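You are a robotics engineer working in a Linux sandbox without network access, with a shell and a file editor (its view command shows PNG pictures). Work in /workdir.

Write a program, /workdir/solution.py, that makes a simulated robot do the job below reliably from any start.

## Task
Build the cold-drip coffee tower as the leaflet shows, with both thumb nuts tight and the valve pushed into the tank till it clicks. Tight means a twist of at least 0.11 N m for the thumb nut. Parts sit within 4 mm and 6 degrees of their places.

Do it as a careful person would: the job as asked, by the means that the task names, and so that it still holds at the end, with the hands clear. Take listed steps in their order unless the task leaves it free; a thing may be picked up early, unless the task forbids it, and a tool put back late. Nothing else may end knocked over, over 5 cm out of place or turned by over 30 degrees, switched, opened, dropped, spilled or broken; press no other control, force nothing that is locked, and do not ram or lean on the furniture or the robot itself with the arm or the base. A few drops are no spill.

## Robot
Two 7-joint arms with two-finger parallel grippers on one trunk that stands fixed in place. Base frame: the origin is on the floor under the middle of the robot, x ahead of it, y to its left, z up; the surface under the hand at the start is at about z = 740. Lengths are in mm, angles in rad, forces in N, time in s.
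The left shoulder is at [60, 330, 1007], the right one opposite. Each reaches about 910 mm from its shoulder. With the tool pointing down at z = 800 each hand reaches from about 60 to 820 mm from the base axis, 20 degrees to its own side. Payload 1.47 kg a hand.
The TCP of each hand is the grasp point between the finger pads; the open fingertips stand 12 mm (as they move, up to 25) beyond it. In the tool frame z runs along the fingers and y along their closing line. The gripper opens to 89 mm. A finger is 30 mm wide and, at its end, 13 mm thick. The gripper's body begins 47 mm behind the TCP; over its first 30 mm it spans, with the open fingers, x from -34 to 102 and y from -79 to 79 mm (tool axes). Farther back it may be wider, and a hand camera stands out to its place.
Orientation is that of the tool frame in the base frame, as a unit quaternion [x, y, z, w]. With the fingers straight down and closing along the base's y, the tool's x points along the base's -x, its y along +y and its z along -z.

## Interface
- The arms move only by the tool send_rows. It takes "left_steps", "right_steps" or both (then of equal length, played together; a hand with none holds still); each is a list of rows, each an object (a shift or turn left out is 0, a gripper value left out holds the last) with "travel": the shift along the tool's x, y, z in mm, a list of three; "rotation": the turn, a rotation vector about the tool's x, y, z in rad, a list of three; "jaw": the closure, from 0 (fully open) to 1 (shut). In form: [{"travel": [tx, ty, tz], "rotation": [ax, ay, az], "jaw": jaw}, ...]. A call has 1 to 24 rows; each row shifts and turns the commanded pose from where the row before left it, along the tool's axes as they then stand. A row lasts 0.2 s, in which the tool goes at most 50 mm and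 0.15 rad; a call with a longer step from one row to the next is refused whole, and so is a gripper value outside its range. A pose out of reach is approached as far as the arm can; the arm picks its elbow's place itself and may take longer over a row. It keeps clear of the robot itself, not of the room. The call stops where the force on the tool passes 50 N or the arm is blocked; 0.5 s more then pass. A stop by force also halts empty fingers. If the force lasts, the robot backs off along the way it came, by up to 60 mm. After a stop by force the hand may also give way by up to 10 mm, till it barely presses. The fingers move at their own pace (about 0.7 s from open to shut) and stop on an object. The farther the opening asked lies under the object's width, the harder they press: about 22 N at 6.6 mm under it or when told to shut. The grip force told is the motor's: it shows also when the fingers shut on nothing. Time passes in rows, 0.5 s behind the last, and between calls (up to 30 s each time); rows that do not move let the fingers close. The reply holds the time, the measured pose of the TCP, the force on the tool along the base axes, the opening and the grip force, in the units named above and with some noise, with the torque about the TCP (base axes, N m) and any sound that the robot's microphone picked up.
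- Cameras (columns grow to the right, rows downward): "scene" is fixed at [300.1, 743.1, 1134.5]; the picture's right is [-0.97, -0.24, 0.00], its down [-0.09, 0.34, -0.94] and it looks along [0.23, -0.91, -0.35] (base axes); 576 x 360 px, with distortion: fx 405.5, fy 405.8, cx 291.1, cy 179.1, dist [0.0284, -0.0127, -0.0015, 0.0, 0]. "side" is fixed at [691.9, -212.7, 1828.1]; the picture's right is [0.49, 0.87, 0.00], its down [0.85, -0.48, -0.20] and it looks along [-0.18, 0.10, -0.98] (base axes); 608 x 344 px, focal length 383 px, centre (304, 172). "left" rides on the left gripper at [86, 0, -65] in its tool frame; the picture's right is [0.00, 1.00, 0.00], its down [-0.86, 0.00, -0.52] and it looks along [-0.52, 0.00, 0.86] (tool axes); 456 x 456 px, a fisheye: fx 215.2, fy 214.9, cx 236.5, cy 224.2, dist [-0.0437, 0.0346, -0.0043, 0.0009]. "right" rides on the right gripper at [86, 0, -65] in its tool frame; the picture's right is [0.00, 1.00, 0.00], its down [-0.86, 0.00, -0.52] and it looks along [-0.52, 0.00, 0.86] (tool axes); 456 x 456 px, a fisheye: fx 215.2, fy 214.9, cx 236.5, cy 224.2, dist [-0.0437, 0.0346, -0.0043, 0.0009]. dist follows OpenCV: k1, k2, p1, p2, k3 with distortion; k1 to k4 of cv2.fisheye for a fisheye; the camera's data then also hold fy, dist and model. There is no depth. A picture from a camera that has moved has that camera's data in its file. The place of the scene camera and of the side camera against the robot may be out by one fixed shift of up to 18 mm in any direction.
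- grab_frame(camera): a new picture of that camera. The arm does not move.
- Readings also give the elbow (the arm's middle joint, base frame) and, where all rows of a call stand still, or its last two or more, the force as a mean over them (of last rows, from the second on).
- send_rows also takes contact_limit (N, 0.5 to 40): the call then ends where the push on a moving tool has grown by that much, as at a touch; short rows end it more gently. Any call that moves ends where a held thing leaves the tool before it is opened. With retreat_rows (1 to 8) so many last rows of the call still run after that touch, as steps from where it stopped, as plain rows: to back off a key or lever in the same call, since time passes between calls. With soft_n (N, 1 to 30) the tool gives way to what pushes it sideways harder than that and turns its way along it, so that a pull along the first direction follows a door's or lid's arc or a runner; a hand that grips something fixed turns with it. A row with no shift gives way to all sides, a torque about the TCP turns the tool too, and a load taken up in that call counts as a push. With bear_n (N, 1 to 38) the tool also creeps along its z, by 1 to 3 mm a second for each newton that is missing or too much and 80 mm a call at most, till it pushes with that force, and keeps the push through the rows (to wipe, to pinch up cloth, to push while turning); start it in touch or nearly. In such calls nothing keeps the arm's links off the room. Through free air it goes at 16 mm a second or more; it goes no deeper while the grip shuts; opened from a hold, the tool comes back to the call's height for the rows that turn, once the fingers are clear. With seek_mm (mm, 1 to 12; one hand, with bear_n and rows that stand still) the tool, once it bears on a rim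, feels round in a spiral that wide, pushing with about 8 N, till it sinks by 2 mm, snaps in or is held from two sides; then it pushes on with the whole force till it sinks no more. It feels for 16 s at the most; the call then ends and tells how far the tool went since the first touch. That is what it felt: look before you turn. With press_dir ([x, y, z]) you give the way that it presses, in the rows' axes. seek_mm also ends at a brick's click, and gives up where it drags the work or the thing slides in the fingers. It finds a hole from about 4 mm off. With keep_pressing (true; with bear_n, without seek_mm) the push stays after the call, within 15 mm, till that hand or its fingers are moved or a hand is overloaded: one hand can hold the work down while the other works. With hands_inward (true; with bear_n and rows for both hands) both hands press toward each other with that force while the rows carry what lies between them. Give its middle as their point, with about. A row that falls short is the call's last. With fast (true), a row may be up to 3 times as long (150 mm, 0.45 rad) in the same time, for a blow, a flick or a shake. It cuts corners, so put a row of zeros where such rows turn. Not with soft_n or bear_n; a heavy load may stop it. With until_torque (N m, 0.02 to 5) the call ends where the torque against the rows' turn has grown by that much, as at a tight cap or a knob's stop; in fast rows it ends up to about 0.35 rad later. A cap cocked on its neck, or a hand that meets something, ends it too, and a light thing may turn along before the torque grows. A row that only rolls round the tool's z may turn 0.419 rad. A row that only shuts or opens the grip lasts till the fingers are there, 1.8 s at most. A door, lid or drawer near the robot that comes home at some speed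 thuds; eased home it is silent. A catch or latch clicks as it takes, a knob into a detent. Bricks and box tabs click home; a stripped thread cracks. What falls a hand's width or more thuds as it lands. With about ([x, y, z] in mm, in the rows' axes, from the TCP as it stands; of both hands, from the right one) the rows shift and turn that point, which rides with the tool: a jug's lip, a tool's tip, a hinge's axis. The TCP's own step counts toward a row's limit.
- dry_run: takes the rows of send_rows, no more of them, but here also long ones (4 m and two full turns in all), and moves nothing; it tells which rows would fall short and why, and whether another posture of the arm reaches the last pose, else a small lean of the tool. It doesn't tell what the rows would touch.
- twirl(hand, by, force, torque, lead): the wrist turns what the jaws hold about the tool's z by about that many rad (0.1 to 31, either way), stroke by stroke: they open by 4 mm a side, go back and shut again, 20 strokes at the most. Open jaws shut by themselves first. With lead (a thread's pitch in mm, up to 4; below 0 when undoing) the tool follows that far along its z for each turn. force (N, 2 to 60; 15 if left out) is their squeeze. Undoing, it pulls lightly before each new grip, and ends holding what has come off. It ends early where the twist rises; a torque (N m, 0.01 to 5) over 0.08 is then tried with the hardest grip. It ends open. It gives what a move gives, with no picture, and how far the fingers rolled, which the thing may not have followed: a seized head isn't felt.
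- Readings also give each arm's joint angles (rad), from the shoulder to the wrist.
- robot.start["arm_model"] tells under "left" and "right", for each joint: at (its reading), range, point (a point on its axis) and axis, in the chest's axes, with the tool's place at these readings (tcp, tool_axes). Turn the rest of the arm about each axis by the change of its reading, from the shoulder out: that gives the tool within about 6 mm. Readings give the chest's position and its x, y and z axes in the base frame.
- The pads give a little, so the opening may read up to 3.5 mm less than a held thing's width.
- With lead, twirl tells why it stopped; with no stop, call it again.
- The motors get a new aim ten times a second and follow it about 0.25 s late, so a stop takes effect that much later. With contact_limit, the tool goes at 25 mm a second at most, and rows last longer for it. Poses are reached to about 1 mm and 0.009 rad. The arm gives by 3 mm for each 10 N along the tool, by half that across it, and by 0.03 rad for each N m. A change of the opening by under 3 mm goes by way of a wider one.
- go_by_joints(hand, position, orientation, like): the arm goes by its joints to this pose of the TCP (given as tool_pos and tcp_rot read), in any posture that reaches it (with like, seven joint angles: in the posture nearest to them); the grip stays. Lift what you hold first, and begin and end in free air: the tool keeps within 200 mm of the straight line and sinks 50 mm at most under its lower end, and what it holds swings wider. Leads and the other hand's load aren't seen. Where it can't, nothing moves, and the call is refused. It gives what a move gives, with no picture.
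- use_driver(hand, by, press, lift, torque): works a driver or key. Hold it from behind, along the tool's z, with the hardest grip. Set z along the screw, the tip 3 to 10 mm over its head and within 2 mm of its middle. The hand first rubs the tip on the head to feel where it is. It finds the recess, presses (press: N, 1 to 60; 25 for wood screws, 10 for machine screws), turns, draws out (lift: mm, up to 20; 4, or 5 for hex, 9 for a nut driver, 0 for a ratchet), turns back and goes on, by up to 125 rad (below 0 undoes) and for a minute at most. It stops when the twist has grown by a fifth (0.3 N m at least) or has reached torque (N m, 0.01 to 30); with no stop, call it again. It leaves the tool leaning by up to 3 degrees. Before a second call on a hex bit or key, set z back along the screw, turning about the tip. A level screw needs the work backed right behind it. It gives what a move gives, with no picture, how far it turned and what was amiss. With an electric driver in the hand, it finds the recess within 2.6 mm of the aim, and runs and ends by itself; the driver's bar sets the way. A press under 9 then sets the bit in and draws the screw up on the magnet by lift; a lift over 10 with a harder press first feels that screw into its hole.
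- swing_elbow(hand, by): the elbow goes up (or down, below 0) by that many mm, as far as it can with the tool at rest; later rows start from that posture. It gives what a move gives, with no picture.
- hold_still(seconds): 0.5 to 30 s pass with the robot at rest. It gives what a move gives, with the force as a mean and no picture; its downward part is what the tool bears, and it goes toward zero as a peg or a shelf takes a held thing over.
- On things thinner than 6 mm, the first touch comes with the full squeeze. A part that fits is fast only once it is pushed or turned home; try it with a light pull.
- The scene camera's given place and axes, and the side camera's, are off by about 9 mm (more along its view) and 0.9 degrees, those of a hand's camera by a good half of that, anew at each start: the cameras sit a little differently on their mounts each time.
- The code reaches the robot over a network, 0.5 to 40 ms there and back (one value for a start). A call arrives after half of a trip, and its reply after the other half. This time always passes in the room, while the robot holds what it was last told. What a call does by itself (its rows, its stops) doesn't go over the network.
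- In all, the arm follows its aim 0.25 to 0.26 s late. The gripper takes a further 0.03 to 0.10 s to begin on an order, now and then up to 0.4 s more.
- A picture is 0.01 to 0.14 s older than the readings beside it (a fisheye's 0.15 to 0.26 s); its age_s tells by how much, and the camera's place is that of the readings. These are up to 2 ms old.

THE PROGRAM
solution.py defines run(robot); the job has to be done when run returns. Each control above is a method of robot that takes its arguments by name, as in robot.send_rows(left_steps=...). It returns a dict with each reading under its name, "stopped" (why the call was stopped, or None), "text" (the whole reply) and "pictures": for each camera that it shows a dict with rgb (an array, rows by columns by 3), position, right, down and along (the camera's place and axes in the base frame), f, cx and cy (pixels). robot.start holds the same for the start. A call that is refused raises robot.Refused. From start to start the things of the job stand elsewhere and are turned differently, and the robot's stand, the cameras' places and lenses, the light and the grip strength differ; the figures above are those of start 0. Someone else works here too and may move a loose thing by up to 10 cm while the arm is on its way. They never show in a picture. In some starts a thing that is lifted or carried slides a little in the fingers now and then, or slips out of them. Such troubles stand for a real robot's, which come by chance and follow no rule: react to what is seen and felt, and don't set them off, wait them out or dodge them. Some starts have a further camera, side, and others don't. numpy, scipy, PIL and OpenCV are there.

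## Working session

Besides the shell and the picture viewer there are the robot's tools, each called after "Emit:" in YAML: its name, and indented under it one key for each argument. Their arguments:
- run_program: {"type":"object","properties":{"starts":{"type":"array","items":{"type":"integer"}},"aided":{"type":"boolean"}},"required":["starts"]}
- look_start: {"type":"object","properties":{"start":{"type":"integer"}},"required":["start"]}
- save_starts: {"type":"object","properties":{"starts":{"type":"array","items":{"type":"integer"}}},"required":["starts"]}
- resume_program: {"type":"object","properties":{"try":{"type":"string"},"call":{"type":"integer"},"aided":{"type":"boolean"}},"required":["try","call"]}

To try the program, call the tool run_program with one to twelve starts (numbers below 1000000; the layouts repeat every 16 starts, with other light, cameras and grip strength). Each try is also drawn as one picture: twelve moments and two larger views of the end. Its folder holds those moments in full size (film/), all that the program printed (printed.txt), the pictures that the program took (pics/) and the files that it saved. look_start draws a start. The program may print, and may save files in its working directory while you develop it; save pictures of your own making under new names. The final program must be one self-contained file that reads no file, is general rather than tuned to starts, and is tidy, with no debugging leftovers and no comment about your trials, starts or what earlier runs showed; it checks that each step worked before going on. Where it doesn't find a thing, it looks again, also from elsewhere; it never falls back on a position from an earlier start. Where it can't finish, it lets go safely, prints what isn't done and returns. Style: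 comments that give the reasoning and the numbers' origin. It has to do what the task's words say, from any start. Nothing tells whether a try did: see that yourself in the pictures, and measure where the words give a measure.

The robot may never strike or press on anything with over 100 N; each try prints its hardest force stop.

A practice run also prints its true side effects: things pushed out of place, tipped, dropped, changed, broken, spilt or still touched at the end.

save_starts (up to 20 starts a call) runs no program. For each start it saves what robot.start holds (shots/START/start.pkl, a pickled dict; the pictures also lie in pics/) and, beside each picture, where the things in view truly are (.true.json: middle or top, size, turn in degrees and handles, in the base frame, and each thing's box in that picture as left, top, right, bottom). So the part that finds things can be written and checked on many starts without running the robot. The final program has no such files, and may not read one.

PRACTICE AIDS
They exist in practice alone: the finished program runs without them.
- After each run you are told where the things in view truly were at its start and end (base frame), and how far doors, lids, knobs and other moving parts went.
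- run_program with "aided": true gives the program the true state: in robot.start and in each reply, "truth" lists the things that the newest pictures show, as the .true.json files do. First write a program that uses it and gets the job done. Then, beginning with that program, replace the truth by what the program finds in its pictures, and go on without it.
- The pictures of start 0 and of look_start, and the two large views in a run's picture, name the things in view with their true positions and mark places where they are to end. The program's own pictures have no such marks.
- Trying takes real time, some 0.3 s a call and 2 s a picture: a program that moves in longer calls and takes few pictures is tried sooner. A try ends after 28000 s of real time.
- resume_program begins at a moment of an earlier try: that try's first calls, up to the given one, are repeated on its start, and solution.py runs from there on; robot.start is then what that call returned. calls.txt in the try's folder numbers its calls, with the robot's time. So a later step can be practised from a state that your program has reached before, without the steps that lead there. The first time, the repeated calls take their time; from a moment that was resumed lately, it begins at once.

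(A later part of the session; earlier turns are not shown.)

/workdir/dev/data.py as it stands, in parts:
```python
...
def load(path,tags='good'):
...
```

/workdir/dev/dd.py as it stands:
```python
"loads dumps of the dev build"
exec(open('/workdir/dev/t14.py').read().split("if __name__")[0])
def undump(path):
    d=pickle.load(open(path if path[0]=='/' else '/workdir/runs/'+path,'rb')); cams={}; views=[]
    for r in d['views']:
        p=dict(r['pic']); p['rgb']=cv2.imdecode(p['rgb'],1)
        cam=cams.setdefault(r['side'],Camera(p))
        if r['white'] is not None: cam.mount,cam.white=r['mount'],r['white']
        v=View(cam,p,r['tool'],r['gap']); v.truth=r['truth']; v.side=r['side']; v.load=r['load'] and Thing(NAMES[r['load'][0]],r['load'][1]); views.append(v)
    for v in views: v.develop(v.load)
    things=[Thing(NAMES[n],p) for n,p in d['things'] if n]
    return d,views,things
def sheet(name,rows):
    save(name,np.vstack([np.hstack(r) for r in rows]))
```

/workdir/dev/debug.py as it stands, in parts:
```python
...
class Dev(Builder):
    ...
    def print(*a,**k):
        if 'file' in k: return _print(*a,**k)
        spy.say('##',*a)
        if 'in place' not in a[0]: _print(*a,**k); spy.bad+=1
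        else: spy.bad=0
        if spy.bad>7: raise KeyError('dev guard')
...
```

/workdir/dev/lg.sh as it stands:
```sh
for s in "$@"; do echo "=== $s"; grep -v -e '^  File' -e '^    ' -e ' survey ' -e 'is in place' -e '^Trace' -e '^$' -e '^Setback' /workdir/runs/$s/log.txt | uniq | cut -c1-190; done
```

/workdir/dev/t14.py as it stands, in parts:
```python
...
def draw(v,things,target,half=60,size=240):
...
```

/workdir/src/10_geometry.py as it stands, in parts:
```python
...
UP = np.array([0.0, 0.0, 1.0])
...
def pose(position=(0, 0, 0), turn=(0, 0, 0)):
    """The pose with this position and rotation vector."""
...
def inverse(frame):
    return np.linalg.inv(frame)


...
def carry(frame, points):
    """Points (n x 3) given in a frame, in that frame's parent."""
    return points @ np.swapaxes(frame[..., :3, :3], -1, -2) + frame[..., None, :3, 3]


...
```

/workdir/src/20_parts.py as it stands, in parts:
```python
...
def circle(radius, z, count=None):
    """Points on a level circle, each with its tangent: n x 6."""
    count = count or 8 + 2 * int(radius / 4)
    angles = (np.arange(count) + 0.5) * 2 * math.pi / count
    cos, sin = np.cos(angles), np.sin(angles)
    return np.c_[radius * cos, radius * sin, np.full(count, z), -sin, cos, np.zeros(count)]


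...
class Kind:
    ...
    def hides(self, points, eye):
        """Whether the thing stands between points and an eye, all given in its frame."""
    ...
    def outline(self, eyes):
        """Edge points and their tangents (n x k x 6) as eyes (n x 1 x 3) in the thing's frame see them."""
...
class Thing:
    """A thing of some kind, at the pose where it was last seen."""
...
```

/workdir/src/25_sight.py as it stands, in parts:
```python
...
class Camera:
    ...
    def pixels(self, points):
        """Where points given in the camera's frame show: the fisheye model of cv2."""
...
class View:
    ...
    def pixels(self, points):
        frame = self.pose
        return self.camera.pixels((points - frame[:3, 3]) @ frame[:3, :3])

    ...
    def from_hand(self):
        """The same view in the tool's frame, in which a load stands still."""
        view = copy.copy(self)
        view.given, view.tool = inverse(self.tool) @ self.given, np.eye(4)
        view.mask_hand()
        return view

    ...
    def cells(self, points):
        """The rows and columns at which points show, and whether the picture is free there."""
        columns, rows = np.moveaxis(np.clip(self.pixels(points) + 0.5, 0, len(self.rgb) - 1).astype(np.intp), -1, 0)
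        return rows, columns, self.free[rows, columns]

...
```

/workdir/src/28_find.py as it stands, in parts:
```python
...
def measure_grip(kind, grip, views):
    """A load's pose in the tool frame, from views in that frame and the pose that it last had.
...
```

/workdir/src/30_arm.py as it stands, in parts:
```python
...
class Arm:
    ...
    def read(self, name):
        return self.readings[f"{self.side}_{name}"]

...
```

```bash
cd /workdir && bash dev/lg.sh 021_start25 | grep -v astray | sed -n '/== drip spreader/,$p' | head -12 | cut -c1-190; echo; bash dev/lg.sh 021_start26 | grep -v astray | sed -n '/== drip spreader/,/== black/p;/== water/,$p' | head -60| cut -c1-190
```

```text
242 468 == drip spreader
251 484   confirm True 3 [(0.4, 0), (0.3, 180)] err [0.  0.6 0.5] tilt 0/0
251 484   grasp right slant -0 roll 0 hold [-0.   0.  25.2] cost -10.2 [-0.5  0.3  0.1  2.  -0.1  0.8 -2.9]
256 497   held gap 41.8
265 512   grip change [0. 0. 0.] [0. 0. 0.] c 0.06 err [ 0.2 -0.1 -5.1] tilt 0/1 | prior err [ 0.2 -0.1 -5.1] tilt 0/1
265 512   tower True 3 c 0.30 0.42 err [-1.5  1.3 -0. ] tilt 0/0 yaw 0.1 | host err [-0.7  0.4  1.2] tilt 1/0
378 619 ## Setback: the drip spreader stops 7 mm above its place.
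378 619   set down [489.1  75.  748. ]
381 626   grip change [-1.3  0.  -3.8] [ 0.  -1.6  0. ] c 0.07 err [ 0.7 -0.5 -1.3] tilt 2/1 | prior err [-0.4  0.1 -5.1] tilt 0/1
381 626 ## Setback: the drip spreader can't be put in its place as it is held.
381 626   set down [489.1  75.  748. ]
381 626 ## Setback: the drip spreader can't be put in its place as it is held.

253 481 == drip spreader
255 491     adopt
263 500   confirm True 3 [(0.27, 0), (0.28, 180), (0.19, 20), (0.14, 38), (0.13, 57), (0.19, 153), (0.23, 163)] err [ 0.8 -0.6  1.2] tilt 1/0
263 500   grasp right slant -0 roll 0 hold [-0.   0.  25.2] cost -10.9 [-0.2  0.7 -0.1  1.5  0.1  0.9 -0.3]
268 510   held gap 40.8
278 530   grip change [0. 0. 0.] [0. 0. 0.] c 0.06 err [-0.2  0.4  0.4] tilt 0/0 | prior err [-0.2  0.4  0.4] tilt 0/0
278 530   tower True 3 c 0.45 0.40 err [1.3 0.3 0. ] tilt 0/0 yaw 0.3 | host err [ 1.2 -0.1  1.4] tilt 1/0
391 634 ## Setback: the drip spreader stops 6 mm above its place.
391 634   set down [ 439.3 -240.   748. ]
394 642   grip change [0. 0. 0.] [0. 0. 0.] c 0.00 err [ 0.3 -0.   0.9] tilt 0/0 | prior err [ 0.3 -0.   0.9] tilt 0/0
396 645   let go: off plan [0.4 1.  0.6] pokes [178.5, 177.4, 179.2, 177.2, 177.6, 179.2, 177.2, 179.2, 179.3, 178.4, 180.5, 179.1, 177.4, 180.1, 177.6, 179.7, 179.5, 178.1, 180.4, 177.7, 17
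399 649 == drip spreader
408 663   confirm True 3 [(0.37, 0), (0.31, 180)] err [ 0.7 -1.4  0.5] tilt 0/0
408 663   grasp right slant -0 roll 0 hold [-0.   0.  25.2] cost -10.9 [ 0.  -0.1  0.2  2.7  0.   0.5  0.5]
413 671   held gap 42.0
422 686   grip change [-1.3  0.1 -1. ] [ 0.1 -0.1  0. ] c 0.19 err [-0.7  1.1  0.5] tilt 0/2 | prior err [-0.2 -0.2 -0.5] tilt 0/2
422 686   tower True 3 c 0.32 0.41 err [ 0.8 -1.1  0. ] tilt 0/0 yaw 0.3 | host err [ 0.7 -1.5  1.5] tilt 1/0
425 691   let go: off plan [-0.3  0.4  1.2] pokes [174.2]
436 708   tower True 3 c 0.41 0.38 err [-0.1 -1.3  0. ] tilt 0/0 yaw 0.3 | host err [-0.1 -1.2  1.5] tilt 1/0
436 708   seat [0.32 0.25] err [-0.6 -1.4  0.9] tilt 2/0 z 173.4 cpu 141
436 708 == black shelf
588 1244 == water tank
598 1265   confirm True 3 [(0.36, 0)] err [ 0.5 -0.1  0.5] tilt 0/0
598 1265   grasp right slant -0 roll 0 hold [-0.   0.  80.2] cost -10.2 [ 0.4  0.5 -0.3  1.6  0.2  1.  -2.9]
603 1275   held gap 57.8
612 1289   grip change [ 2.1  0.2 -4.5] [-0.  -1.1 -0. ] c 0.00 err [-1.   0.9  4.6] tilt 1/0 | prior err [ 0.8 -0.3  0.1] tilt 0/0
612 1289   tower True 3 c 0.26 0.37 err [-0.2  0.2  0. ] tilt 0/0 yaw -0.3 | host err [-0.8 -0.1  1.1] tilt 0/0 yaw 0.1
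839 1499 ## Setback: the water tank stops 4 mm above its place.
839 1499   set down [ 619.5 -205.1  748. ]
842 1506   grip change [-0.6  0.  -0.8] [-0.1 -2.4 -0. ] c 0.00 err [-0.6  0.9  4. ] tilt 2/1 | prior err [-1.   1.3  3.2] tilt 0/1
844 1510   let go: off plan [ 0.  -0.2  4.7] pokes [224.6, 213.4, 213.6, 213.3, 213.1, 213.7, 213.6, 213.6, 213.1, 213.3, 213.4, 213.3, 213.6, 213.6, 213.6, 213.5, 213.5, 213.2, 213.2, 213.4
847 1514 == water tank
856 1524   confirm True 3 [(0.36, 0)] err [ 0.8 -0.4  0.5] tilt 0/0
856 1524   grasp right slant -0 roll 0 hold [-0.   0.  80.2] cost -10.8 [ 0.3  0.4 -0.3  1.8  0.1  1.  -2.3]
861 1534   held gap 57.4
870 1547   grip change [ 0.7 -0.  -2.6] [ 0.3 -0.3  0. ] c 0.00 err [-0.   0.4  2.6] tilt 0/1 | prior err [0.6 0.  0. ] tilt 0/1
870 1547   tower True 3 c 0.29 0.40 err [-0.9 -0.   0. ] tilt 0/0 yaw -0.1 | host err [-0.6 -0.2  1.4] tilt 1/0 yaw 0.3
873 1554   let go: off plan [ 0.6 -0.6  2.6] pokes [211.6]
884 1567   tower True 3 c 0.29 0.30 err [-0.6 -0.2  0. ] tilt 0/0 yaw -0.1 | host err [-0.  -0.5  1.3] tilt 1/0 yaw 0.4
884 1567   seat [0.37 0.18] err [-0.3  0.2  2. ] tilt 0/0 z 210.5 cpu 189
884 1567 == drip valve
893 1581   confirm True 3 [(0.46, 0)] err [0.  0.4 0.5] tilt 0/0
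893 1581   grasp right slant -0 roll 0 hold [ -0.    0.  119.4] cost -10.6 [ 0.3  0.5 -0.5  1.5  0.3  1.1 -1.5]
898 1591   held gap 11.7
908 1607   grip change [-3.1  0.1  1.6] [ 0.2  0.4 -0. ] c 0.62 err [ 3.   1.3 -1.4] tilt 0/0 | prior err [-0.   0.4  0.2] tilt 0/0
908 1607   tower True 3 c 0.39 0.00 err [-1.1 -0.3  0. ] tilt 0/0 yaw -0.2 | host err [-0.8 -0.2  2. ] tilt 0/0
911 1617     send_rows heard: snap
914 1624 ## Setback: the valve gave no click.
914 1624   set down [ 594.  -362.6  748. ]
918 1632   grip change [-17.    0.1 -13.6] [-0.2 -9.8 -0. ] c 0.18 err [ -4.4 -18.7  11.4] tilt 10/2 | prior err [-0.  -2.4 -2.4] tilt 0/2
920 1637   let go: off plan [ 0.7  0.3 28. ] pokes [215.5, 215.2, 215.2, 36.0]
923 1641 == drip valve
932 1652   confirm False 3 [] err [  9.  -99.6  28.5] tilt 0/85
932 1652   stray drip valve err [  9.  -99.6  28.5] tilt 0/85
932 1652 ## Looking for the drip valve again.
988 1763     adopt
993 1773     adopt
1054 1878     adopt
1057 1888     adopt
1074 1909   found again drip valve [ 587. -261.  771.] err [  2.3   1.6 -10. ] tilt 70/85
```

```bash
cd /workdir && cat > /tmp/a.py <<'EOF'
exec(open('/workdir/dev/dd.py').read())
rows=[]
def nutd(run,tag):
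    for f in sorted(glob.glob('/workdir/runs/%s/d0*_%s.pkl'%(run,tag))):
        d=pickle.load(open(f,'rb'))
        if 'i' in d and d['things'][d['i']][0]=='thumb nut': yield f
fs=list(nutd('021_start16','confirm')); g=list(nutd('021_start19','confirm')); print(fs,g)
for f in (fs[0],fs[3],g[0],g[2],g[3]):
    d,views,things=undump(f); th=things[d['i']]
    t=min([t for t in views[-1].truth if t['name']=='thumb nut'],key=lambda t:np.linalg.norm(th.middle-t['centre'])); print(t)
    if not t['tilt']: th.pose=pose(t['centre']-9*UP)
    rows.append([draw(v,x,np.array(t['centre'],float),22,200) for v in views for x in ([],[th])])
sheet('a',rows)
EOF
python /tmp/a.py; bash dev/lg.sh 021_start23 | grep -v astray | sed -n '1,/== oak/p;/== water/,$p' | head -64| cut -c1-170
```

```text
['/workdir/runs/021_start16/d026_confirm.pkl', '/workdir/runs/021_start16/d027_confirm.pkl', '/workdir/runs/021_start16/d029_confirm.pkl', '/workdir/runs/021_start16/d030_confirm.pkl', '/workdir/runs/021_start16/d035_confirm.pkl', '/workdir/runs/021_start16/d037_confirm.pkl', '/workdir/runs/021_start16/d039_confirm.pkl', '/workdir/runs/021_start16/d041_confirm.pkl', '/workdir/runs/021_start16/d042_confirm.pkl', '/workdir/runs/021_start16/d043_confirm.pkl'] ['/workdir/runs/021_start19/d029_confirm.pkl', '/workdir/runs/021_start19/d034_confirm.pkl', '/workdir/runs/021_start19/d035_confirm.pkl', '/workdir/runs/021_start19/d039_confirm.pkl']
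{'name': 'thumb nut', 'centre': [491.0, 249.0, 757.0], 'size': [25.0, 25.0, 18.0], 'yaw': -106.0, 'tilt': 0, 'foot_top_z': [748.0, 766.0]}
{'name': 'thumb nut', 'centre': [599.0, 260.0, 752.0], 'size': [25.0, 25.0, 18.0], 'yaw': 171.0, 'tilt': 90, 'foot_top_z': [737.0, 767.0]}
{'name': 'thumb nut', 'centre': [399.0, 251.0, 757.0], 'size': [25.0, 25.0, 18.0], 'yaw': -142.0, 'tilt': 0, 'foot_top_z': [748.0, 766.0]}
{'name': 'thumb nut', 'centre': [509.0, 303.0, 753.0], 'size': [25.0, 25.0, 18.0], 'yaw': -169.0, 'tilt': 90, 'foot_top_z': [736.0, 769.0]}
{'name': 'thumb nut', 'centre': [399.0, -159.0, 991.0], 'size': [25.0, 25.0, 18.0], 'yaw': 131.0, 'tilt': 0, 'foot_top_z': [982.0, 1000.0]}
=== 021_start23
24 40     adopt
83 156     adopt
88 162 == reach
98 207   tower True 3 c 0.47 0.47 err [-0.  -0.5 -0. ] tilt 0/0 yaw -0.5 | host err [-0.  -0.5 -0. ] tilt 0/0 yaw -0.5
114 236   confirm True 3 [(0.35, 0)] err [-0.6 -4.7 -0. ] tilt 0/0 yaw -3.6
114 236   tower True 3 c 0.35 0.35 err [-0.6 -4.   0. ] tilt 0/0 yaw -2.9 | host err [-0.6 -4.   0. ] tilt 0/0 yaw -2.9
114 236 ## Setback: the stand is still too far off.
116 238 == reach
125 250   tower True 3 c 0.34 0.34 err [-0.4 -2.9 -0. ] tilt 0/0 yaw -2.0 | host err [-0.4 -2.9 -0. ] tilt 0/0 yaw -2.0
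141 274   confirm True 3 [(0.38, 0)] err [ 0.4 -0.3  0. ] tilt 0/0 yaw -0.2
141 274   tower True 3 c 0.39 0.39 err [ 0.2 -0.4  0. ] tilt 0/0 yaw -0.1 | host err [ 0.2 -0.4  0. ] tilt 0/0 yaw -0.1
141 274 ## Setback: the stand is still too far off.
143 277 == reach
152 289   tower True 3 c 0.37 0.37 err [ 0.  -0.3  0. ] tilt 0/0 yaw -0.2 | host err [ 0.  -0.3  0. ] tilt 0/0 yaw -0.2
168 312   confirm True 3 [(0.38, 0)] err [-0.4  0.1  0. ] tilt 0/0 yaw -0.2
168 312   tower True 3 c 0.38 0.38 err [-0.4  0.1  0. ] tilt 0/0 yaw -0.2 | host err [-0.4  0.1  0. ] tilt 0/0 yaw -0.2
168 312 == carafe
177 327   confirm False 3 [] err [-4.6 99.8  0.5] tilt 0/0
177 327   stray carafe err [-4.6 99.8  0.5] tilt 0/0
177 327 ## Looking for the carafe again.
177 327   found again carafe [ 560. -354.  785.] err [-0.5  0.3  0.5] tilt 0/0
186 348   confirm True 3 [(0.43, 0)] err [0.3 0.  0.5] tilt 0/0
186 348   stray water tank err [-0.5 -0.5  0.5] tilt 0/0
186 348 ## Looking for the water tank again.
204 376   found again water tank [ 610. -427.  797.] err [ 0.  -0.1  0.5] tilt 0/0
213 399   confirm True 3 [(0.37, 0)] err [-0.8 -0.2  0.5] tilt 0/0
213 399   grasp right slant -0 roll 0 hold [ 5.   0.  60.6] cost -10.8 [ 0.4  0.3 -0.4  2.   0.1  0.9  1.2]
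218 408   held gap 55.5
227 423   grip change [0. 0. 0.] [0. 0. 0.] c 0.29 err [0.3 0.1 0.1] tilt 0/0 | prior err [0.3 0.1 0.1] tilt 0/0
227 423   tower True 3 c 0.37 0.37 err [-0.5 -0.4  0. ] tilt 0/0 yaw -0.3 | host err [-0.5 -0.4  0. ] tilt 0/0 yaw -0.3
230 432   let go: off plan [0.2 0.5 0.1] pokes [22.1]
241 449   tower True 3 c 0.47 0.47 err [-0.6 -0.5  0. ] tilt 0/0 yaw -0.2 | host err [-0.6 -0.5  0. ] tilt 0/0 yaw -0.2
241 449   seat [0.41 0.37] err [-0.6 -0.7  1. ] tilt 0/0 z 22.5 cpu 103
241 449 == oak shelf
712 1549 == water tank
721 1564   confirm True 3 [(0.36, 0)] err [ 0.2 -0.2  0.5] tilt 0/0
721 1564   grasp right slant -0 roll 0 hold [-0.   0.  80.2] cost -10.8 [-0.3  0.4  0.   1.7 -0.   1.  -1. ]
726 1573   held gap 57.6
735 1588   grip change [0. 0. 0.] [0. 0. 0.] c 0.00 err [ 0.2 -0.2 -0.5] tilt 0/1 | prior err [ 0.2 -0.2 -0.5] tilt 0/1
735 1588   tower True 3 c 0.39 0.32 err [-0.5 -0.3  0. ] tilt 0/0 yaw -0.0 | host err [0.4 0.5 0.9] tilt 0/0 yaw 0.2
738 1595   let go: off plan [-0.6  0.4  0.1] pokes [209.1]
749 1608   tower True 3 c 0.39 0.46 err [-0.4 -0.5  0. ] tilt 0/0 yaw 0.2 | host err [ 0.6 -0.2  0.9] tilt 1/0 yaw 0.3
749 1608   seat [0.44 0.19] err [0.1 0.  1.1] tilt 0/0 z 209.6 cpu 239
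749 1608 == drip valve
758 1626   confirm True 3 [(0.46, 0)] err [-0.2 -0.   0.5] tilt 0/0
758 1626   grasp right slant 15 roll 0 hold [  1.4   0.  118.6] cost -10.6 [-0.2  0.6 -0.   1.4  0.3  1.1 -0.6]
763 1635   held gap 11.7
772 1650   grip change [-0.7  0.2 -6.9] [-0.3  2.7 -0.1] c 0.17 err [-2.9 -1.   6.4] tilt 10/11 | prior err [-0.9  0.4 -0.2] tilt 11/11
772 1650   tower True 3 c 0.37 0.00 err [-0.7 -0.6  0. ] tilt 0/0 yaw 0.2 | host err [-0.3 -0.1  1.1] tilt 1/0
772 1650 ## Setback: the drip valve can't be put in its place as it is held.
772 1650   set down [ 734.8 -395.   748. ]
775 1657   grip change [1.7 0.1 0.8] [-0.2  0.7 -0. ] c 0.09 err [-0.6  0.5  5.8] tilt 1/3 | prior err [-1.8  1.9  6.2] tilt 0/3
777 1662   let go: off plan [0.1 0.3 6.1] pokes [14.1]
780 1667 == drip valve
789 1681   confirm True 3 [(0.4, 0)] err [ 2.2 -4.1 -0.5] tilt 0/4
798 1697   confirm True 3 [(0.38, 0)] err [ 1.6 -4.1 -0.5] tilt 0/4
798 1697   grasp right slant 15 roll 0 hold [  1.4   0.  118.6] cost -10.6 [-0.1  0.4  0.   1.8 -0.1  0.7 -0.6]
803 1707   held gap 11.7
813 1723   grip change [-7.9  0.2 -1.5] [-0.1 -5.7 -0. ] c 0.50 err [-7.7  0.  -0.3] tilt 15/12 | prior err [ 0.4  0.2 -0.2] tilt 12/12
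813 1723   tower True 3 c 0.35 0.00 err [-0.6 -0.4  0. ] tilt 0/0 yaw 0.1 | host err [-0.2  0.1  1.1] tilt 1/0
885 1795     send_rows heard: snap
887 1800 ## Setback: the valve gave no click.
887 1800   set down [ 738.6 -401.1  748. ]
```

View /workdir/view/a.png

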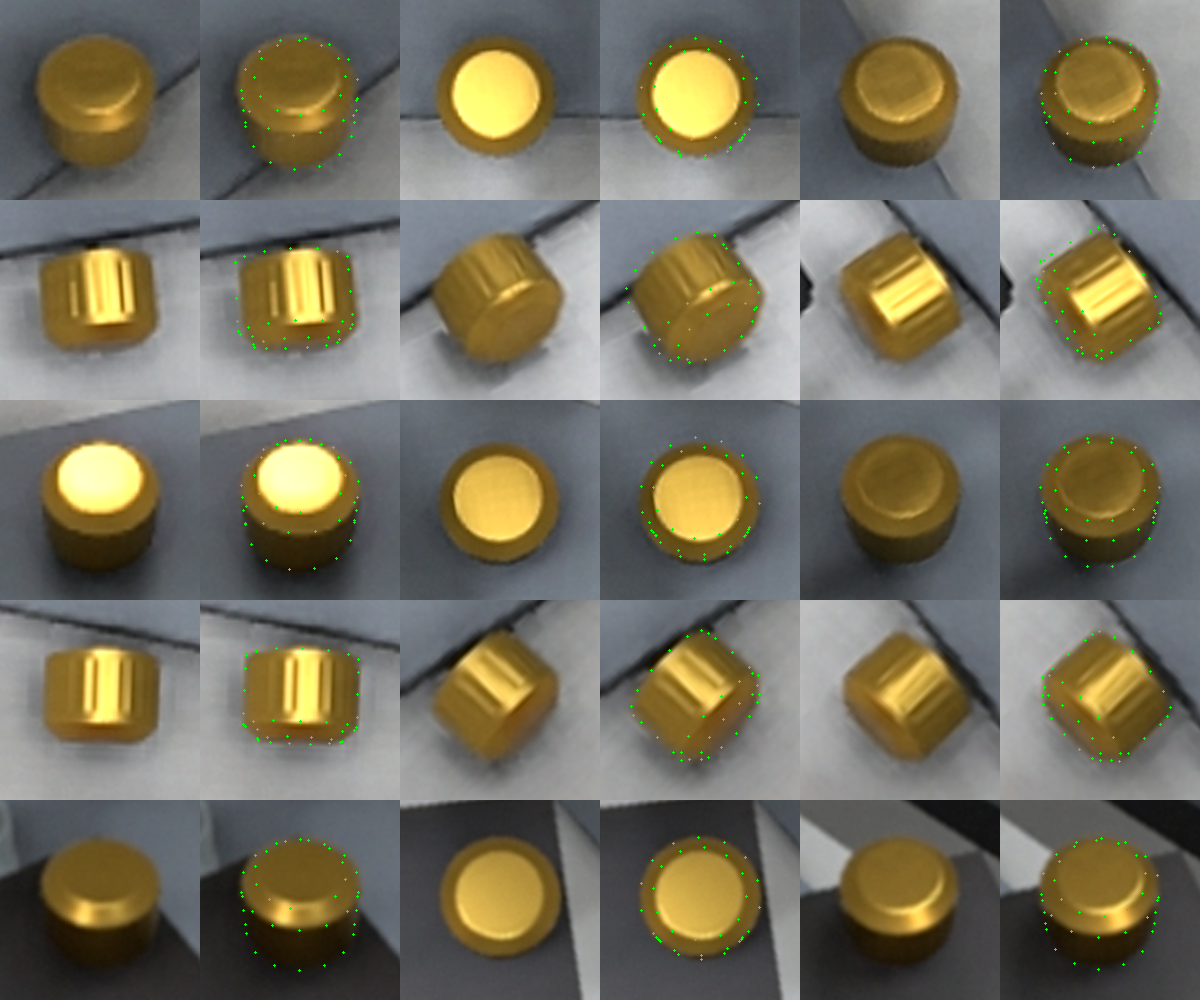

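```bash
cd /workdir && cat > /tmp/a.py <<'EOF'
exec(open('/workdir/dev/dd.py').read())
def grips(run,name):
    for f in sorted(glob.glob('/workdir/runs/%s/d0*_grip.pkl'%run)):
        d=pickle.load(open(f,'rb'))
        if d['views'][0]['load'][0]==name and len(d['views'])==3: yield f
fs=list(grips('021_start23','drip valve'))[:2]+list(grips('021_start26','water tank'))[:1]+list(grips('021_start25','drip spreader'))[:1]
rows=[]
for f in fs:
    d,views,things=undump(f); ld=views[0].load; row=[]
    new=Thing(ld.kind,measure_grip(ld.kind,ld.pose,[v.from_hand() for v in views]))
    for v in views:
        h=v.from_hand(); im=np.clip(v.rgb/v.camera.white*200,0,255).astype(np.uint8); im=cv2.resize(im,None,fx=1.6,fy=1.6,interpolation=cv2.INTER_CUBIC)
        if v is not views[0]:
          for th,c in ((ld,(0,255,0)),(new,(255,0,255)))[v is views[2]:][:1]:
            e=carry(inverse(th.pose),h.pose[None,:3,3]); o,sh=th.kind.outline(e[None]); ok=sh[0]&~th.kind.hides(o[0,:,:3],e)
            P=carry(th.pose,o[0,ok,:3]); P=P[h.cells(P)[2]]
            for p in h.pixels(P): cv2.circle(im,tuple((p*1.6+.3).round().astype(int)),1,c,-1)
        row.append(im[330:630,200:560])
    rows.append(row)
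sheet('a',rows)
EOF
python /tmp/a.py
```

```text
(no output)
```

View /workdir/view/a.png

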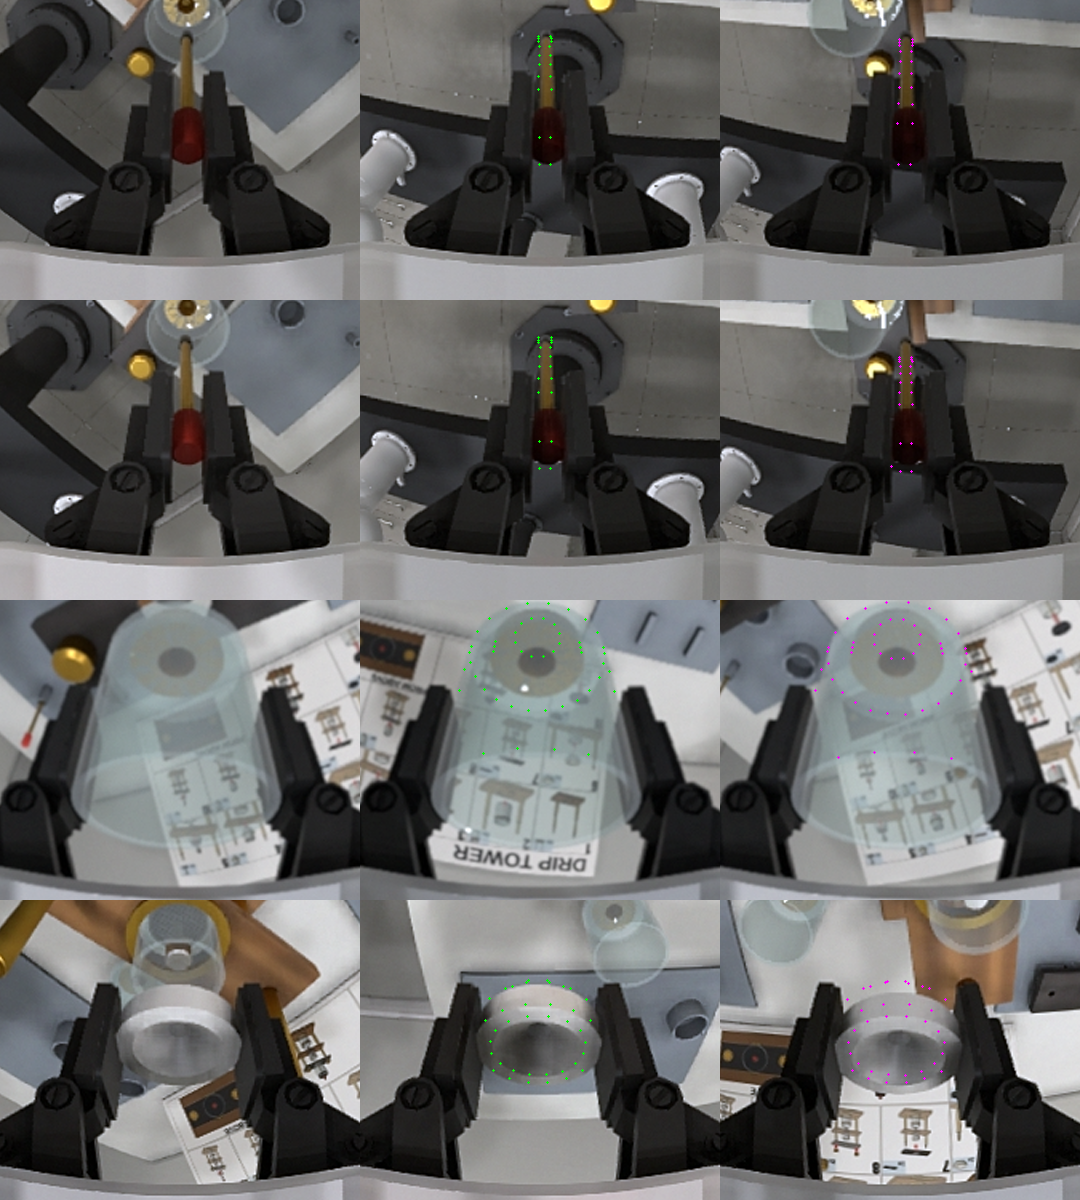

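```bash
cd /workdir; wc -l src/*.py; cat src/00*.py src/10_geometry.py src/20_parts.py
```

```text
   104 src/10_geometry.py
   231 src/20_parts.py
   199 src/25_sight.py
    65 src/27_fit.py
   226 src/28_find.py
   209 src/30_arm.py
   124 src/40_world.py
   177 src/45_plan.py
   260 src/50_scout.py
   337 src/60_build.py
  1932 total
import copy
import functools
import itertools
import math

import cv2
import numpy as np
from scipy.optimize import least_squares
from scipy.sparse.csgraph import dijkstra
from scipy.spatial.transform import Rotation

UP = np.array([0.0, 0.0, 1.0])
TABLE = 740.0       # the height of the table top, as the robot's description gives it


class Setback(Exception):
    """A step did not work out, but may at another try; the text says what was seen or felt."""


class Slip(Setback):
    """A load has left the fingers."""


# ------------------------------------------------------------------ geometry
# A pose is a 4 x 4 matrix in mm; most helpers also take stacks of them.

def unit(v):
    v = np.asarray(v, float)
    return v / (np.linalg.norm(v, axis=-1, keepdims=True) + 1e-12)


def pose(position=(0, 0, 0), turn=(0, 0, 0)):
    """The pose with this position and rotation vector."""
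    position, turn = np.broadcast_arrays(np.asarray(position, float), np.asarray(turn, float))
    out = np.zeros(position.shape[:-1] + (4, 4))
    out[..., :3, :3] = Rotation.from_rotvec(turn.reshape(-1, 3).copy()).as_matrix().reshape(out[..., :3, :3].shape)
    out[..., :3, 3] = position
    out[..., 3, 3] = 1.0
    return out


def spin(angle):
    """A turn about z."""
    return pose(turn=np.multiply.outer(angle, UP))


def pitch(angle):
    """A turn about y."""
    return pose(turn=np.multiply.outer(angle, [0.0, 1.0, 0.0]))


def inverse(frame):
    return np.linalg.inv(frame)


def shifted(frame, by):
    """The pose moved by a vector of the base frame."""
    out = np.array(frame)
    out[..., :3, 3] += by
    return out


def carry(frame, points):
    """Points (n x 3) given in a frame, in that frame's parent."""
    return points @ np.swapaxes(frame[..., :3, :3], -1, -2) + frame[..., None, :3, 3]


def turn_between(a, b):
    """The rotation vector, in base axes, that takes orientation a to b."""
    step = b[..., :3, :3] @ np.swapaxes(a[..., :3, :3], -1, -2)
    return Rotation.from_matrix(step.reshape(-1, 3, 3)).as_rotvec().reshape(step.shape[:-1])


def along_axis(position, axis):
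    """The pose whose z is the axis, reached from upright by the shortest turn."""
    axis = unit(axis)
    about = np.cross(UP, axis) + [1e-9, 0, 0]
    return pose(position, unit(about) * np.arccos(np.clip(axis[..., 2:], -1, 1)))


def lean_of(frame):
    """The angle of a pose's z from the vertical, in degrees."""
    return math.degrees(math.acos(np.clip(frame[2, 2], -1, 1)))


def heading_of(frame):
    return math.atan2(frame[1, 0], frame[0, 0])


def apart(a, b):
    return float(np.linalg.norm(a[:3, 3] - b[:3, 3]))


def sweep(a, b):
    """About how far the hand's outermost point, 110 mm from the TCP, goes between two poses."""
    cosine = (np.sum(a[..., :3, :3] * b[..., :3, :3], (-1, -2)) - 1) / 2
    return np.linalg.norm((a - b)[..., :3, 3], axis=-1) + 110 * np.arccos(np.clip(cosine, -1, 1))


def steps_between(a, b, step):
    """Poses on the straight way from a to b, at most step mm and 0.12 rad apart; a is left out."""
    shift, turn = (b - a)[:3, 3], a[:3, :3].T @ turn_between(a, b)
    count = max(1, math.ceil(np.linalg.norm(shift) / step), math.ceil(np.linalg.norm(turn) / 0.12))
    return [shifted(a @ pose(turn=turn * i / count), shift * i / count) for i in range(1, count + 1)]


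# ------------------------------------------------------------------ shapes

# What a surface looks like; each is one bit in a picture's colour map. Glass has no colour.
GLASS, BRASS, WOOD, RED, DARK, SLATE, PALE, PAPER = 0, 1, 2, 4, 8, 16, 32, 64


def circle(radius, z, count=None):
    """Points on a level circle, each with its tangent: n x 6."""
    count = count or 8 + 2 * int(radius / 4)
    angles = (np.arange(count) + 0.5) * 2 * math.pi / count
    cos, sin = np.cos(angles), np.sin(angles)
    return np.c_[radius * cos, radius * sin, np.full(count, z), -sin, cos, np.zeros(count)]


class Rod:
    """An upright cylinder, tube (with bore) or cone (with top, its upper radius).

    shows names those of its edges that stand out in pictures: foot, side, top and bore.
    """

    def __init__(self, radius, low, high, colour, shows="", bore=0.0, top=None, x=0.0, y=0.0):
        top = radius if top is None else top
        self.colour, self.bore, self.core = colour, bore, min(radius, top)
        self.centre = np.array([x, y, (low + high) / 2])
        self.half = np.array([max(radius, top)] * 2 + [(high - low) / 2])
        shift, slope = np.array([x, y, 0.0]), (top - radius) / (high - low)
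        rings = {"foot": (radius, low), "top": (top, high), "bore": (bore, high)}
        self.edges = [circle(*rings[name]) + np.r_[shift, 0, 0, 0] for name in rings if name in shows]
        count = 2 + min(4, int((high - low) / 10))
        heights = low + (np.arange(count) + 0.5) / count * (high - low)
        self.sides = [(x, y, z, radius + slope * (z - low), slope, side)
                      for z in heights for side in (-1, 1) if "side" in shows]
        # Spots on the surface, each with its normal; faces under 5 mm wide blur into their neighbours.
        around = circle(1, 0, 10)[:, :3]
        spots = [np.c_[around * (radius + top) / 2 + self.centre, around]] * (high - low > 5)
        spots += [np.c_[around * (end + bore) / 2 + shift + z * UP, 0 * around + up * UP]
                  for end, z, up in ((top, high, 1), (radius, low, -1)) if end - bore > 3]
        self.spots = np.vstack(spots)
        self.skin = shift + np.vstack([circle(radius + slope * (z - low), z, 12 if top > 8 else 4)[:, :3]
                                       for z in np.linspace(low, high, 2 + int((high - low) / 20))])

    def sideways(self, points):
        return np.hypot(points[..., 0], points[..., 1]) - self.half[0]

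    def crossing(self, points, rays, enter, leave):
        """Whether rays meet the wall between two of their parameters."""
        x, y, dx, dy = points[..., 0], points[..., 1], rays[..., 0], rays[..., 1]
        nearest = np.clip(-(x * dx + y * dy) / (dx * dx + dy * dy), enter, leave)
        near, first, last = ((x + t * dx) ** 2 + (y + t * dy) ** 2 for t in (nearest, enter, leave))
        return (near < (self.core - 0.5) ** 2) & (np.maximum(first, last) > (self.bore + 0.5) ** 2)


class Slab:
    """A box; shows names the edges that stand out in pictures: foot and top.

    Where its edges are rounded off, the top ones show lower by bevel.
    """

    def __init__(self, length, width, low, high, colour, shows="", bevel=0.0, x=0.0, y=0.0):
        self.colour, self.sides = colour, []
        self.centre = np.array([x, y, (low + high) / 2])
        self.half = np.array([length, width, high - low]) / 2
        counts = [2 + int(math.sqrt(size) / 1.6) for size in (length, width)]
        xs, ys = ((np.arange(n) + 0.5) / n * 2 - 1 for n in counts)
        rim = np.array([(u, side, 1, 1, 0, 0) for u in xs for side in (-1, 1)]
                       + [(side, v, 1, 0, 1, 0) for v in ys for side in (-1, 1)])
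        self.edges = [rim * [length / 2, width / 2, z, 1, 1, 1] + [x, y, 0, 0, 0, 0]
                      for name, z in (("foot", low), ("top", high - bevel)) if name in shows]
        self.spots = np.array([(*self.centre + self.half * (u, v, 1), *UP) for u in xs for v in ys[[0, -1]]])
        self.skin = self.centre + self.half * np.array(
            [(u, v, w) for u in np.linspace(-1, 1, 9) for v in (-1, 0, 1) for w in (-1, 1)])

    def sideways(self, points):
        x, y = (np.abs(points[..., i]) - self.half[i] for i in (0, 1))
        return np.hypot(np.maximum(x, 0), np.maximum(y, 0)) + np.minimum(np.maximum(x, y), 0)

    def crossing(self, points, rays, enter, leave):
        for axis in (0, 1):
            enter, leave = clip_rays(points[..., axis], rays[..., axis], self.half[axis], enter, leave)
        return enter < leave


def clip_rays(start, rate, half, enter, leave):
    """Narrows the rays' parameters to a layer; 0.5 mm of skin is spared, so a face doesn't hide itself."""
    middle, reach = -start / rate, float(half - 0.5) / np.abs(rate)
    return np.maximum(enter, middle - reach), np.minimum(leave, middle + reach)


class Kind:
    """A kind of thing, built of solids around its own z, with z = 0 at its foot.

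    The first solid, the key, gives the thing away in pictures, where at least the share tinge of it
    shows its colour; waist numbers the solid that is gripped. rests lists the ways in which the thing
    can lie: (degrees from upright, height over the table). marks are further edges on it.
    """

    def __init__(self, name, solids, rests=((0, 0),), marks=(), waist=0, tinge=0.55, round_=True):
        self.name, self.solids, self.tinge, self.round = name, solids, tinge, round_
        self.rests = np.array(rests) * [math.pi / 180, 1]
        self.edges = np.vstack([edge for solid in solids for edge in solid.edges] + list(marks))
        self.sides = np.array([side for solid in solids for side in solid.sides]).reshape(-1, 6)
        self.skin = np.vstack([solid.skin for solid in solids])
        self.middle = (self.skin.min(0) + self.skin.max(0)) / 2
        self.size = np.linalg.norm(self.skin - self.middle, axis=1).max()
        self.key, self.waist = solids[0], solids[waist]
        self.width = 2 * self.waist.half[1]

    def distance(self, points):
        """Signed distance of points, given in the thing's frame, from it."""
        best = np.inf
        for solid in self.solids:
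            local = points - solid.centre
            side, end = solid.sideways(local), np.abs(local[..., 2]) - solid.half[2]
            outside = np.hypot(np.maximum(side, 0), np.maximum(end, 0))
            best = np.minimum(best, outside + np.minimum(np.maximum(side, end), 0))
        return best

    def hides(self, points, eye):
        """Whether the thing stands between points and an eye, all given in its frame."""
        points = points.astype(np.float32)
        rays, hidden = (eye + 1e-3 - points).astype(np.float32), np.zeros(points.shape[:-1], bool)
        for solid in self.solids:
            if solid.colour != GLASS:
                local = points - solid.centre.astype(np.float32)
                enter, leave = clip_rays(local[..., 2], rays[..., 2], solid.half[2], 0.0, 1.0)
                hidden |= (enter < leave) & solid.crossing(local, rays, enter, leave)
        return hidden

    def outline(self, eyes):
        """Edge points and their tangents (n x k x 6) as eyes (n x 1 x 3) in the thing's frame see them."""
        x, y, z, radius, slope, side = self.sides.T
        dx, dy = eyes[..., 0] - x, eyes[..., 1] - y
        # A cone's side turns out of sight where its normal is square to the line of sight.
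        cosine = (radius + slope * (eyes[..., 2] - z)) / np.hypot(dx, dy)
        angle = np.arctan2(dy, dx) + side * np.arccos(np.clip(cosine, -1, 1))
        cos, sin = np.cos(angle), np.sin(angle)
        sides = np.stack([x + radius * cos, y + radius * sin, z + 0 * cos, slope * cos, slope * sin, 1 + 0 * cos], -1)
        fixed = np.broadcast_to(self.edges, (len(eyes),) + self.edges.shape)
        return np.hstack([fixed, sides]), np.hstack([np.ones(fixed.shape[:2], bool), np.abs(cosine) < 0.9])

    def balls(self, frame):
        return np.c_[carry(frame, self.skin), np.zeros(len(self.skin))]


class Thing:
    """A thing of some kind, at the pose where it was last seen."""

    def __init__(self, kind, frame):
        self.kind, self.pose = kind, frame

    @property
    def middle(self):
        return self.pose[:3, :3] @ self.kind.middle + self.pose[:3, 3]


# ------------------------------------------------------------------ the things
# All sizes are in mm, measured on the parts in close pictures.

POSTS = (-66.0, 66.0)       # the stand's two rods, along its x


def leaning(*angles):
    return [(angle, 0) for angle in angles]


def shelf(name, colour, hole):
    holes = [circle(20.5, 11)] + [circle(hole, 11) + [x, 0, 0, 0, 0, 0] for x in POSTS]
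    return Kind(name, [Slab(168, 58, 0, 11, colour, "top foot")], rests=((0, 20), (0, 8), (0, 0)), marks=holes, round_=False)


def board(name, fittings):
    return Kind(name, [Slab(320, 240, 0, 8, SLATE, "top", bevel=1.3)] + fittings, round_=False)


STAND = Kind("stand", [Slab(174.2, 109.2, 0, 22, WOOD, "top foot", bevel=0.8),
                       Rod(34, 22, 28, BRASS, "top bore", bore=30)]
             + [Rod(radius, low, high, BRASS, "side", x=x) for x in POSTS
                for radius, low, high in ((7.25, 22, 135), (4.75, 135, 225), (2.5, 225, 248))],
             round_=False)
OAK_SHELF, BLACK_SHELF = shelf("oak shelf", WOOD, 5.75), shelf("black shelf", DARK, 3.75)
CARAFE = Kind("carafe", [Rod(28.3, 59, 69, WOOD, "top foot", bore=28), Rod(28, 0, 75, GLASS, "top foot side")],
              rests=leaning(0, 90), waist=1)
CHAMBER = Kind("grounds chamber", [Rod(26, 36, 40, BRASS, "top foot bore", bore=19.5), Rod(3.3, 0, 9, GLASS),
                                   Rod(3.3, 9, 18, GLASS, top=19.5), Rod(19.5, 18, 70, GLASS, "top side")],
               rests=leaning(0, 48, 72, 102), waist=3)
FILTER = Kind("filter disc", [Rod(16, 0, 4, PALE, "top"), Rod(2.5, 4, 25, PALE, "side"),
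                              Rod(5.8, 25, 38, PALE, "top side")], rests=leaning(0, 106), waist=2)
SPREADER = Kind("drip spreader", [Rod(21, 7, 17, PALE, "top foot side"), Rod(16, 0, 7, PALE, "foot")],
                marks=[circle(16, 17)], rests=leaning(0, 180))
NUT = Kind("thumb nut", [Rod(12.5, 0, 15, BRASS, "top foot side"), Rod(12.5, 15, 18, BRASS, "top", top=9.5)],
           marks=[circle(2.8, 0)], rests=leaning(0, 90))
TANK = Kind("water tank", [Rod(11, 0, 7, BRASS, "top", bore=4), Rod(11, 7, 15, GLASS, top=19.5),
                           Rod(19.5, 15, 27, GLASS, "side"), Rod(29, 27, 97, GLASS, "top foot side")],
            rests=leaning(0, 51, 90), waist=3, tinge=0.15)
VALVE = Kind("drip valve", [Rod(5.8, 100, 123, RED, "top side"), Rod(2.9, 14, 100, BRASS, "side"),
                            Rod(4, 0, 14, DARK, "side")], rests=leaning(0, 89))
LID = Kind("tank lid", [Rod(29, 7, 17, DARK, "top foot side bore", bore=6.75), Rod(25, 0, 7, DARK, "foot")],
           rests=leaning(0, 180))
SHELF_BOARD = board("shelf board", [Slab(50, 10, 8, 20, SLATE, x=x, y=y) for x in (15, 110) for y in (-42, 42)])
GLASS_BOARD = board("glassware board", [Rod(8.5, 8, 44, SLATE, "top side", x=60, y=-60),
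                                        Rod(25, 8, 36, SLATE, "top bore", bore=20, x=110, y=48),
                                        Rod(25, 8, 44, SLATE, "top bore", bore=20, x=2, y=63)])
# The leaflet's frame lies in the sheet, at its lower edge; the dark picture "from above" gives it away.
LEAFLET = Kind("leaflet", [Slab(107.5, 68, -2, 1, DARK | WOOD, "top", x=120.5, y=49),
                           Slab(420, 306, -6, 0, PAPER, "top", y=153)], rests=((60, -3),), round_=False)
TRAY = Kind("scrap tray", [Slab(170, 140, 0, 30, RED, "top")], round_=False)
# The top of a rod's middle length as something to grip; it is made wider, to tell it from the stand as an obstacle.
HANDLE = Kind("rod", [Rod(9, 0, 30, BRASS, "top")])
PLATFORMS = SHELF_BOARD, GLASS_BOARD, STAND
STEADY = OAK_SHELF, BLACK_SHELF, CARAFE, FILTER, SPREADER, NUT, LID       # these stand safely on their own feet


class Step:
    """A part, the part that takes it in, and where: x along the stand, heights of its foot over the table.

    At entry the foot first meets the tower and at seat it ends; at release, if given, the fingers let go.
    """

    def __init__(self, kind, host, entry, seat, release=None, x=0.0):
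        self.kind, self.host, self.entry, self.seat, self.x = kind, host, entry, seat, x
        self.release = seat if release is None else release


# The leaflet's steps 2 to 11; step 1 is the stand itself. The fingers don't fit into the chamber, so the
# filter drops the last of its way. A nut is let go where its thread begins.
STEPS = (Step(CARAFE, STAND, 29, 22), Step(OAK_SHELF, STAND, 248, 135), Step(CHAMBER, OAK_SHELF, 146, 110),
         Step(FILTER, CHAMBER, 180, 131, release=155), Step(SPREADER, CHAMBER, 180, 173),
         Step(BLACK_SHELF, STAND, 248, 225), *(Step(NUT, STAND, 248, 236, release=241.7, x=x) for x in POSTS),
         Step(TANK, BLACK_SHELF, 236, 209), Step(VALVE, TANK, 240, 217), Step(LID, TANK, 340, 299))cat: 'src/00*.py': No such file or directory
```

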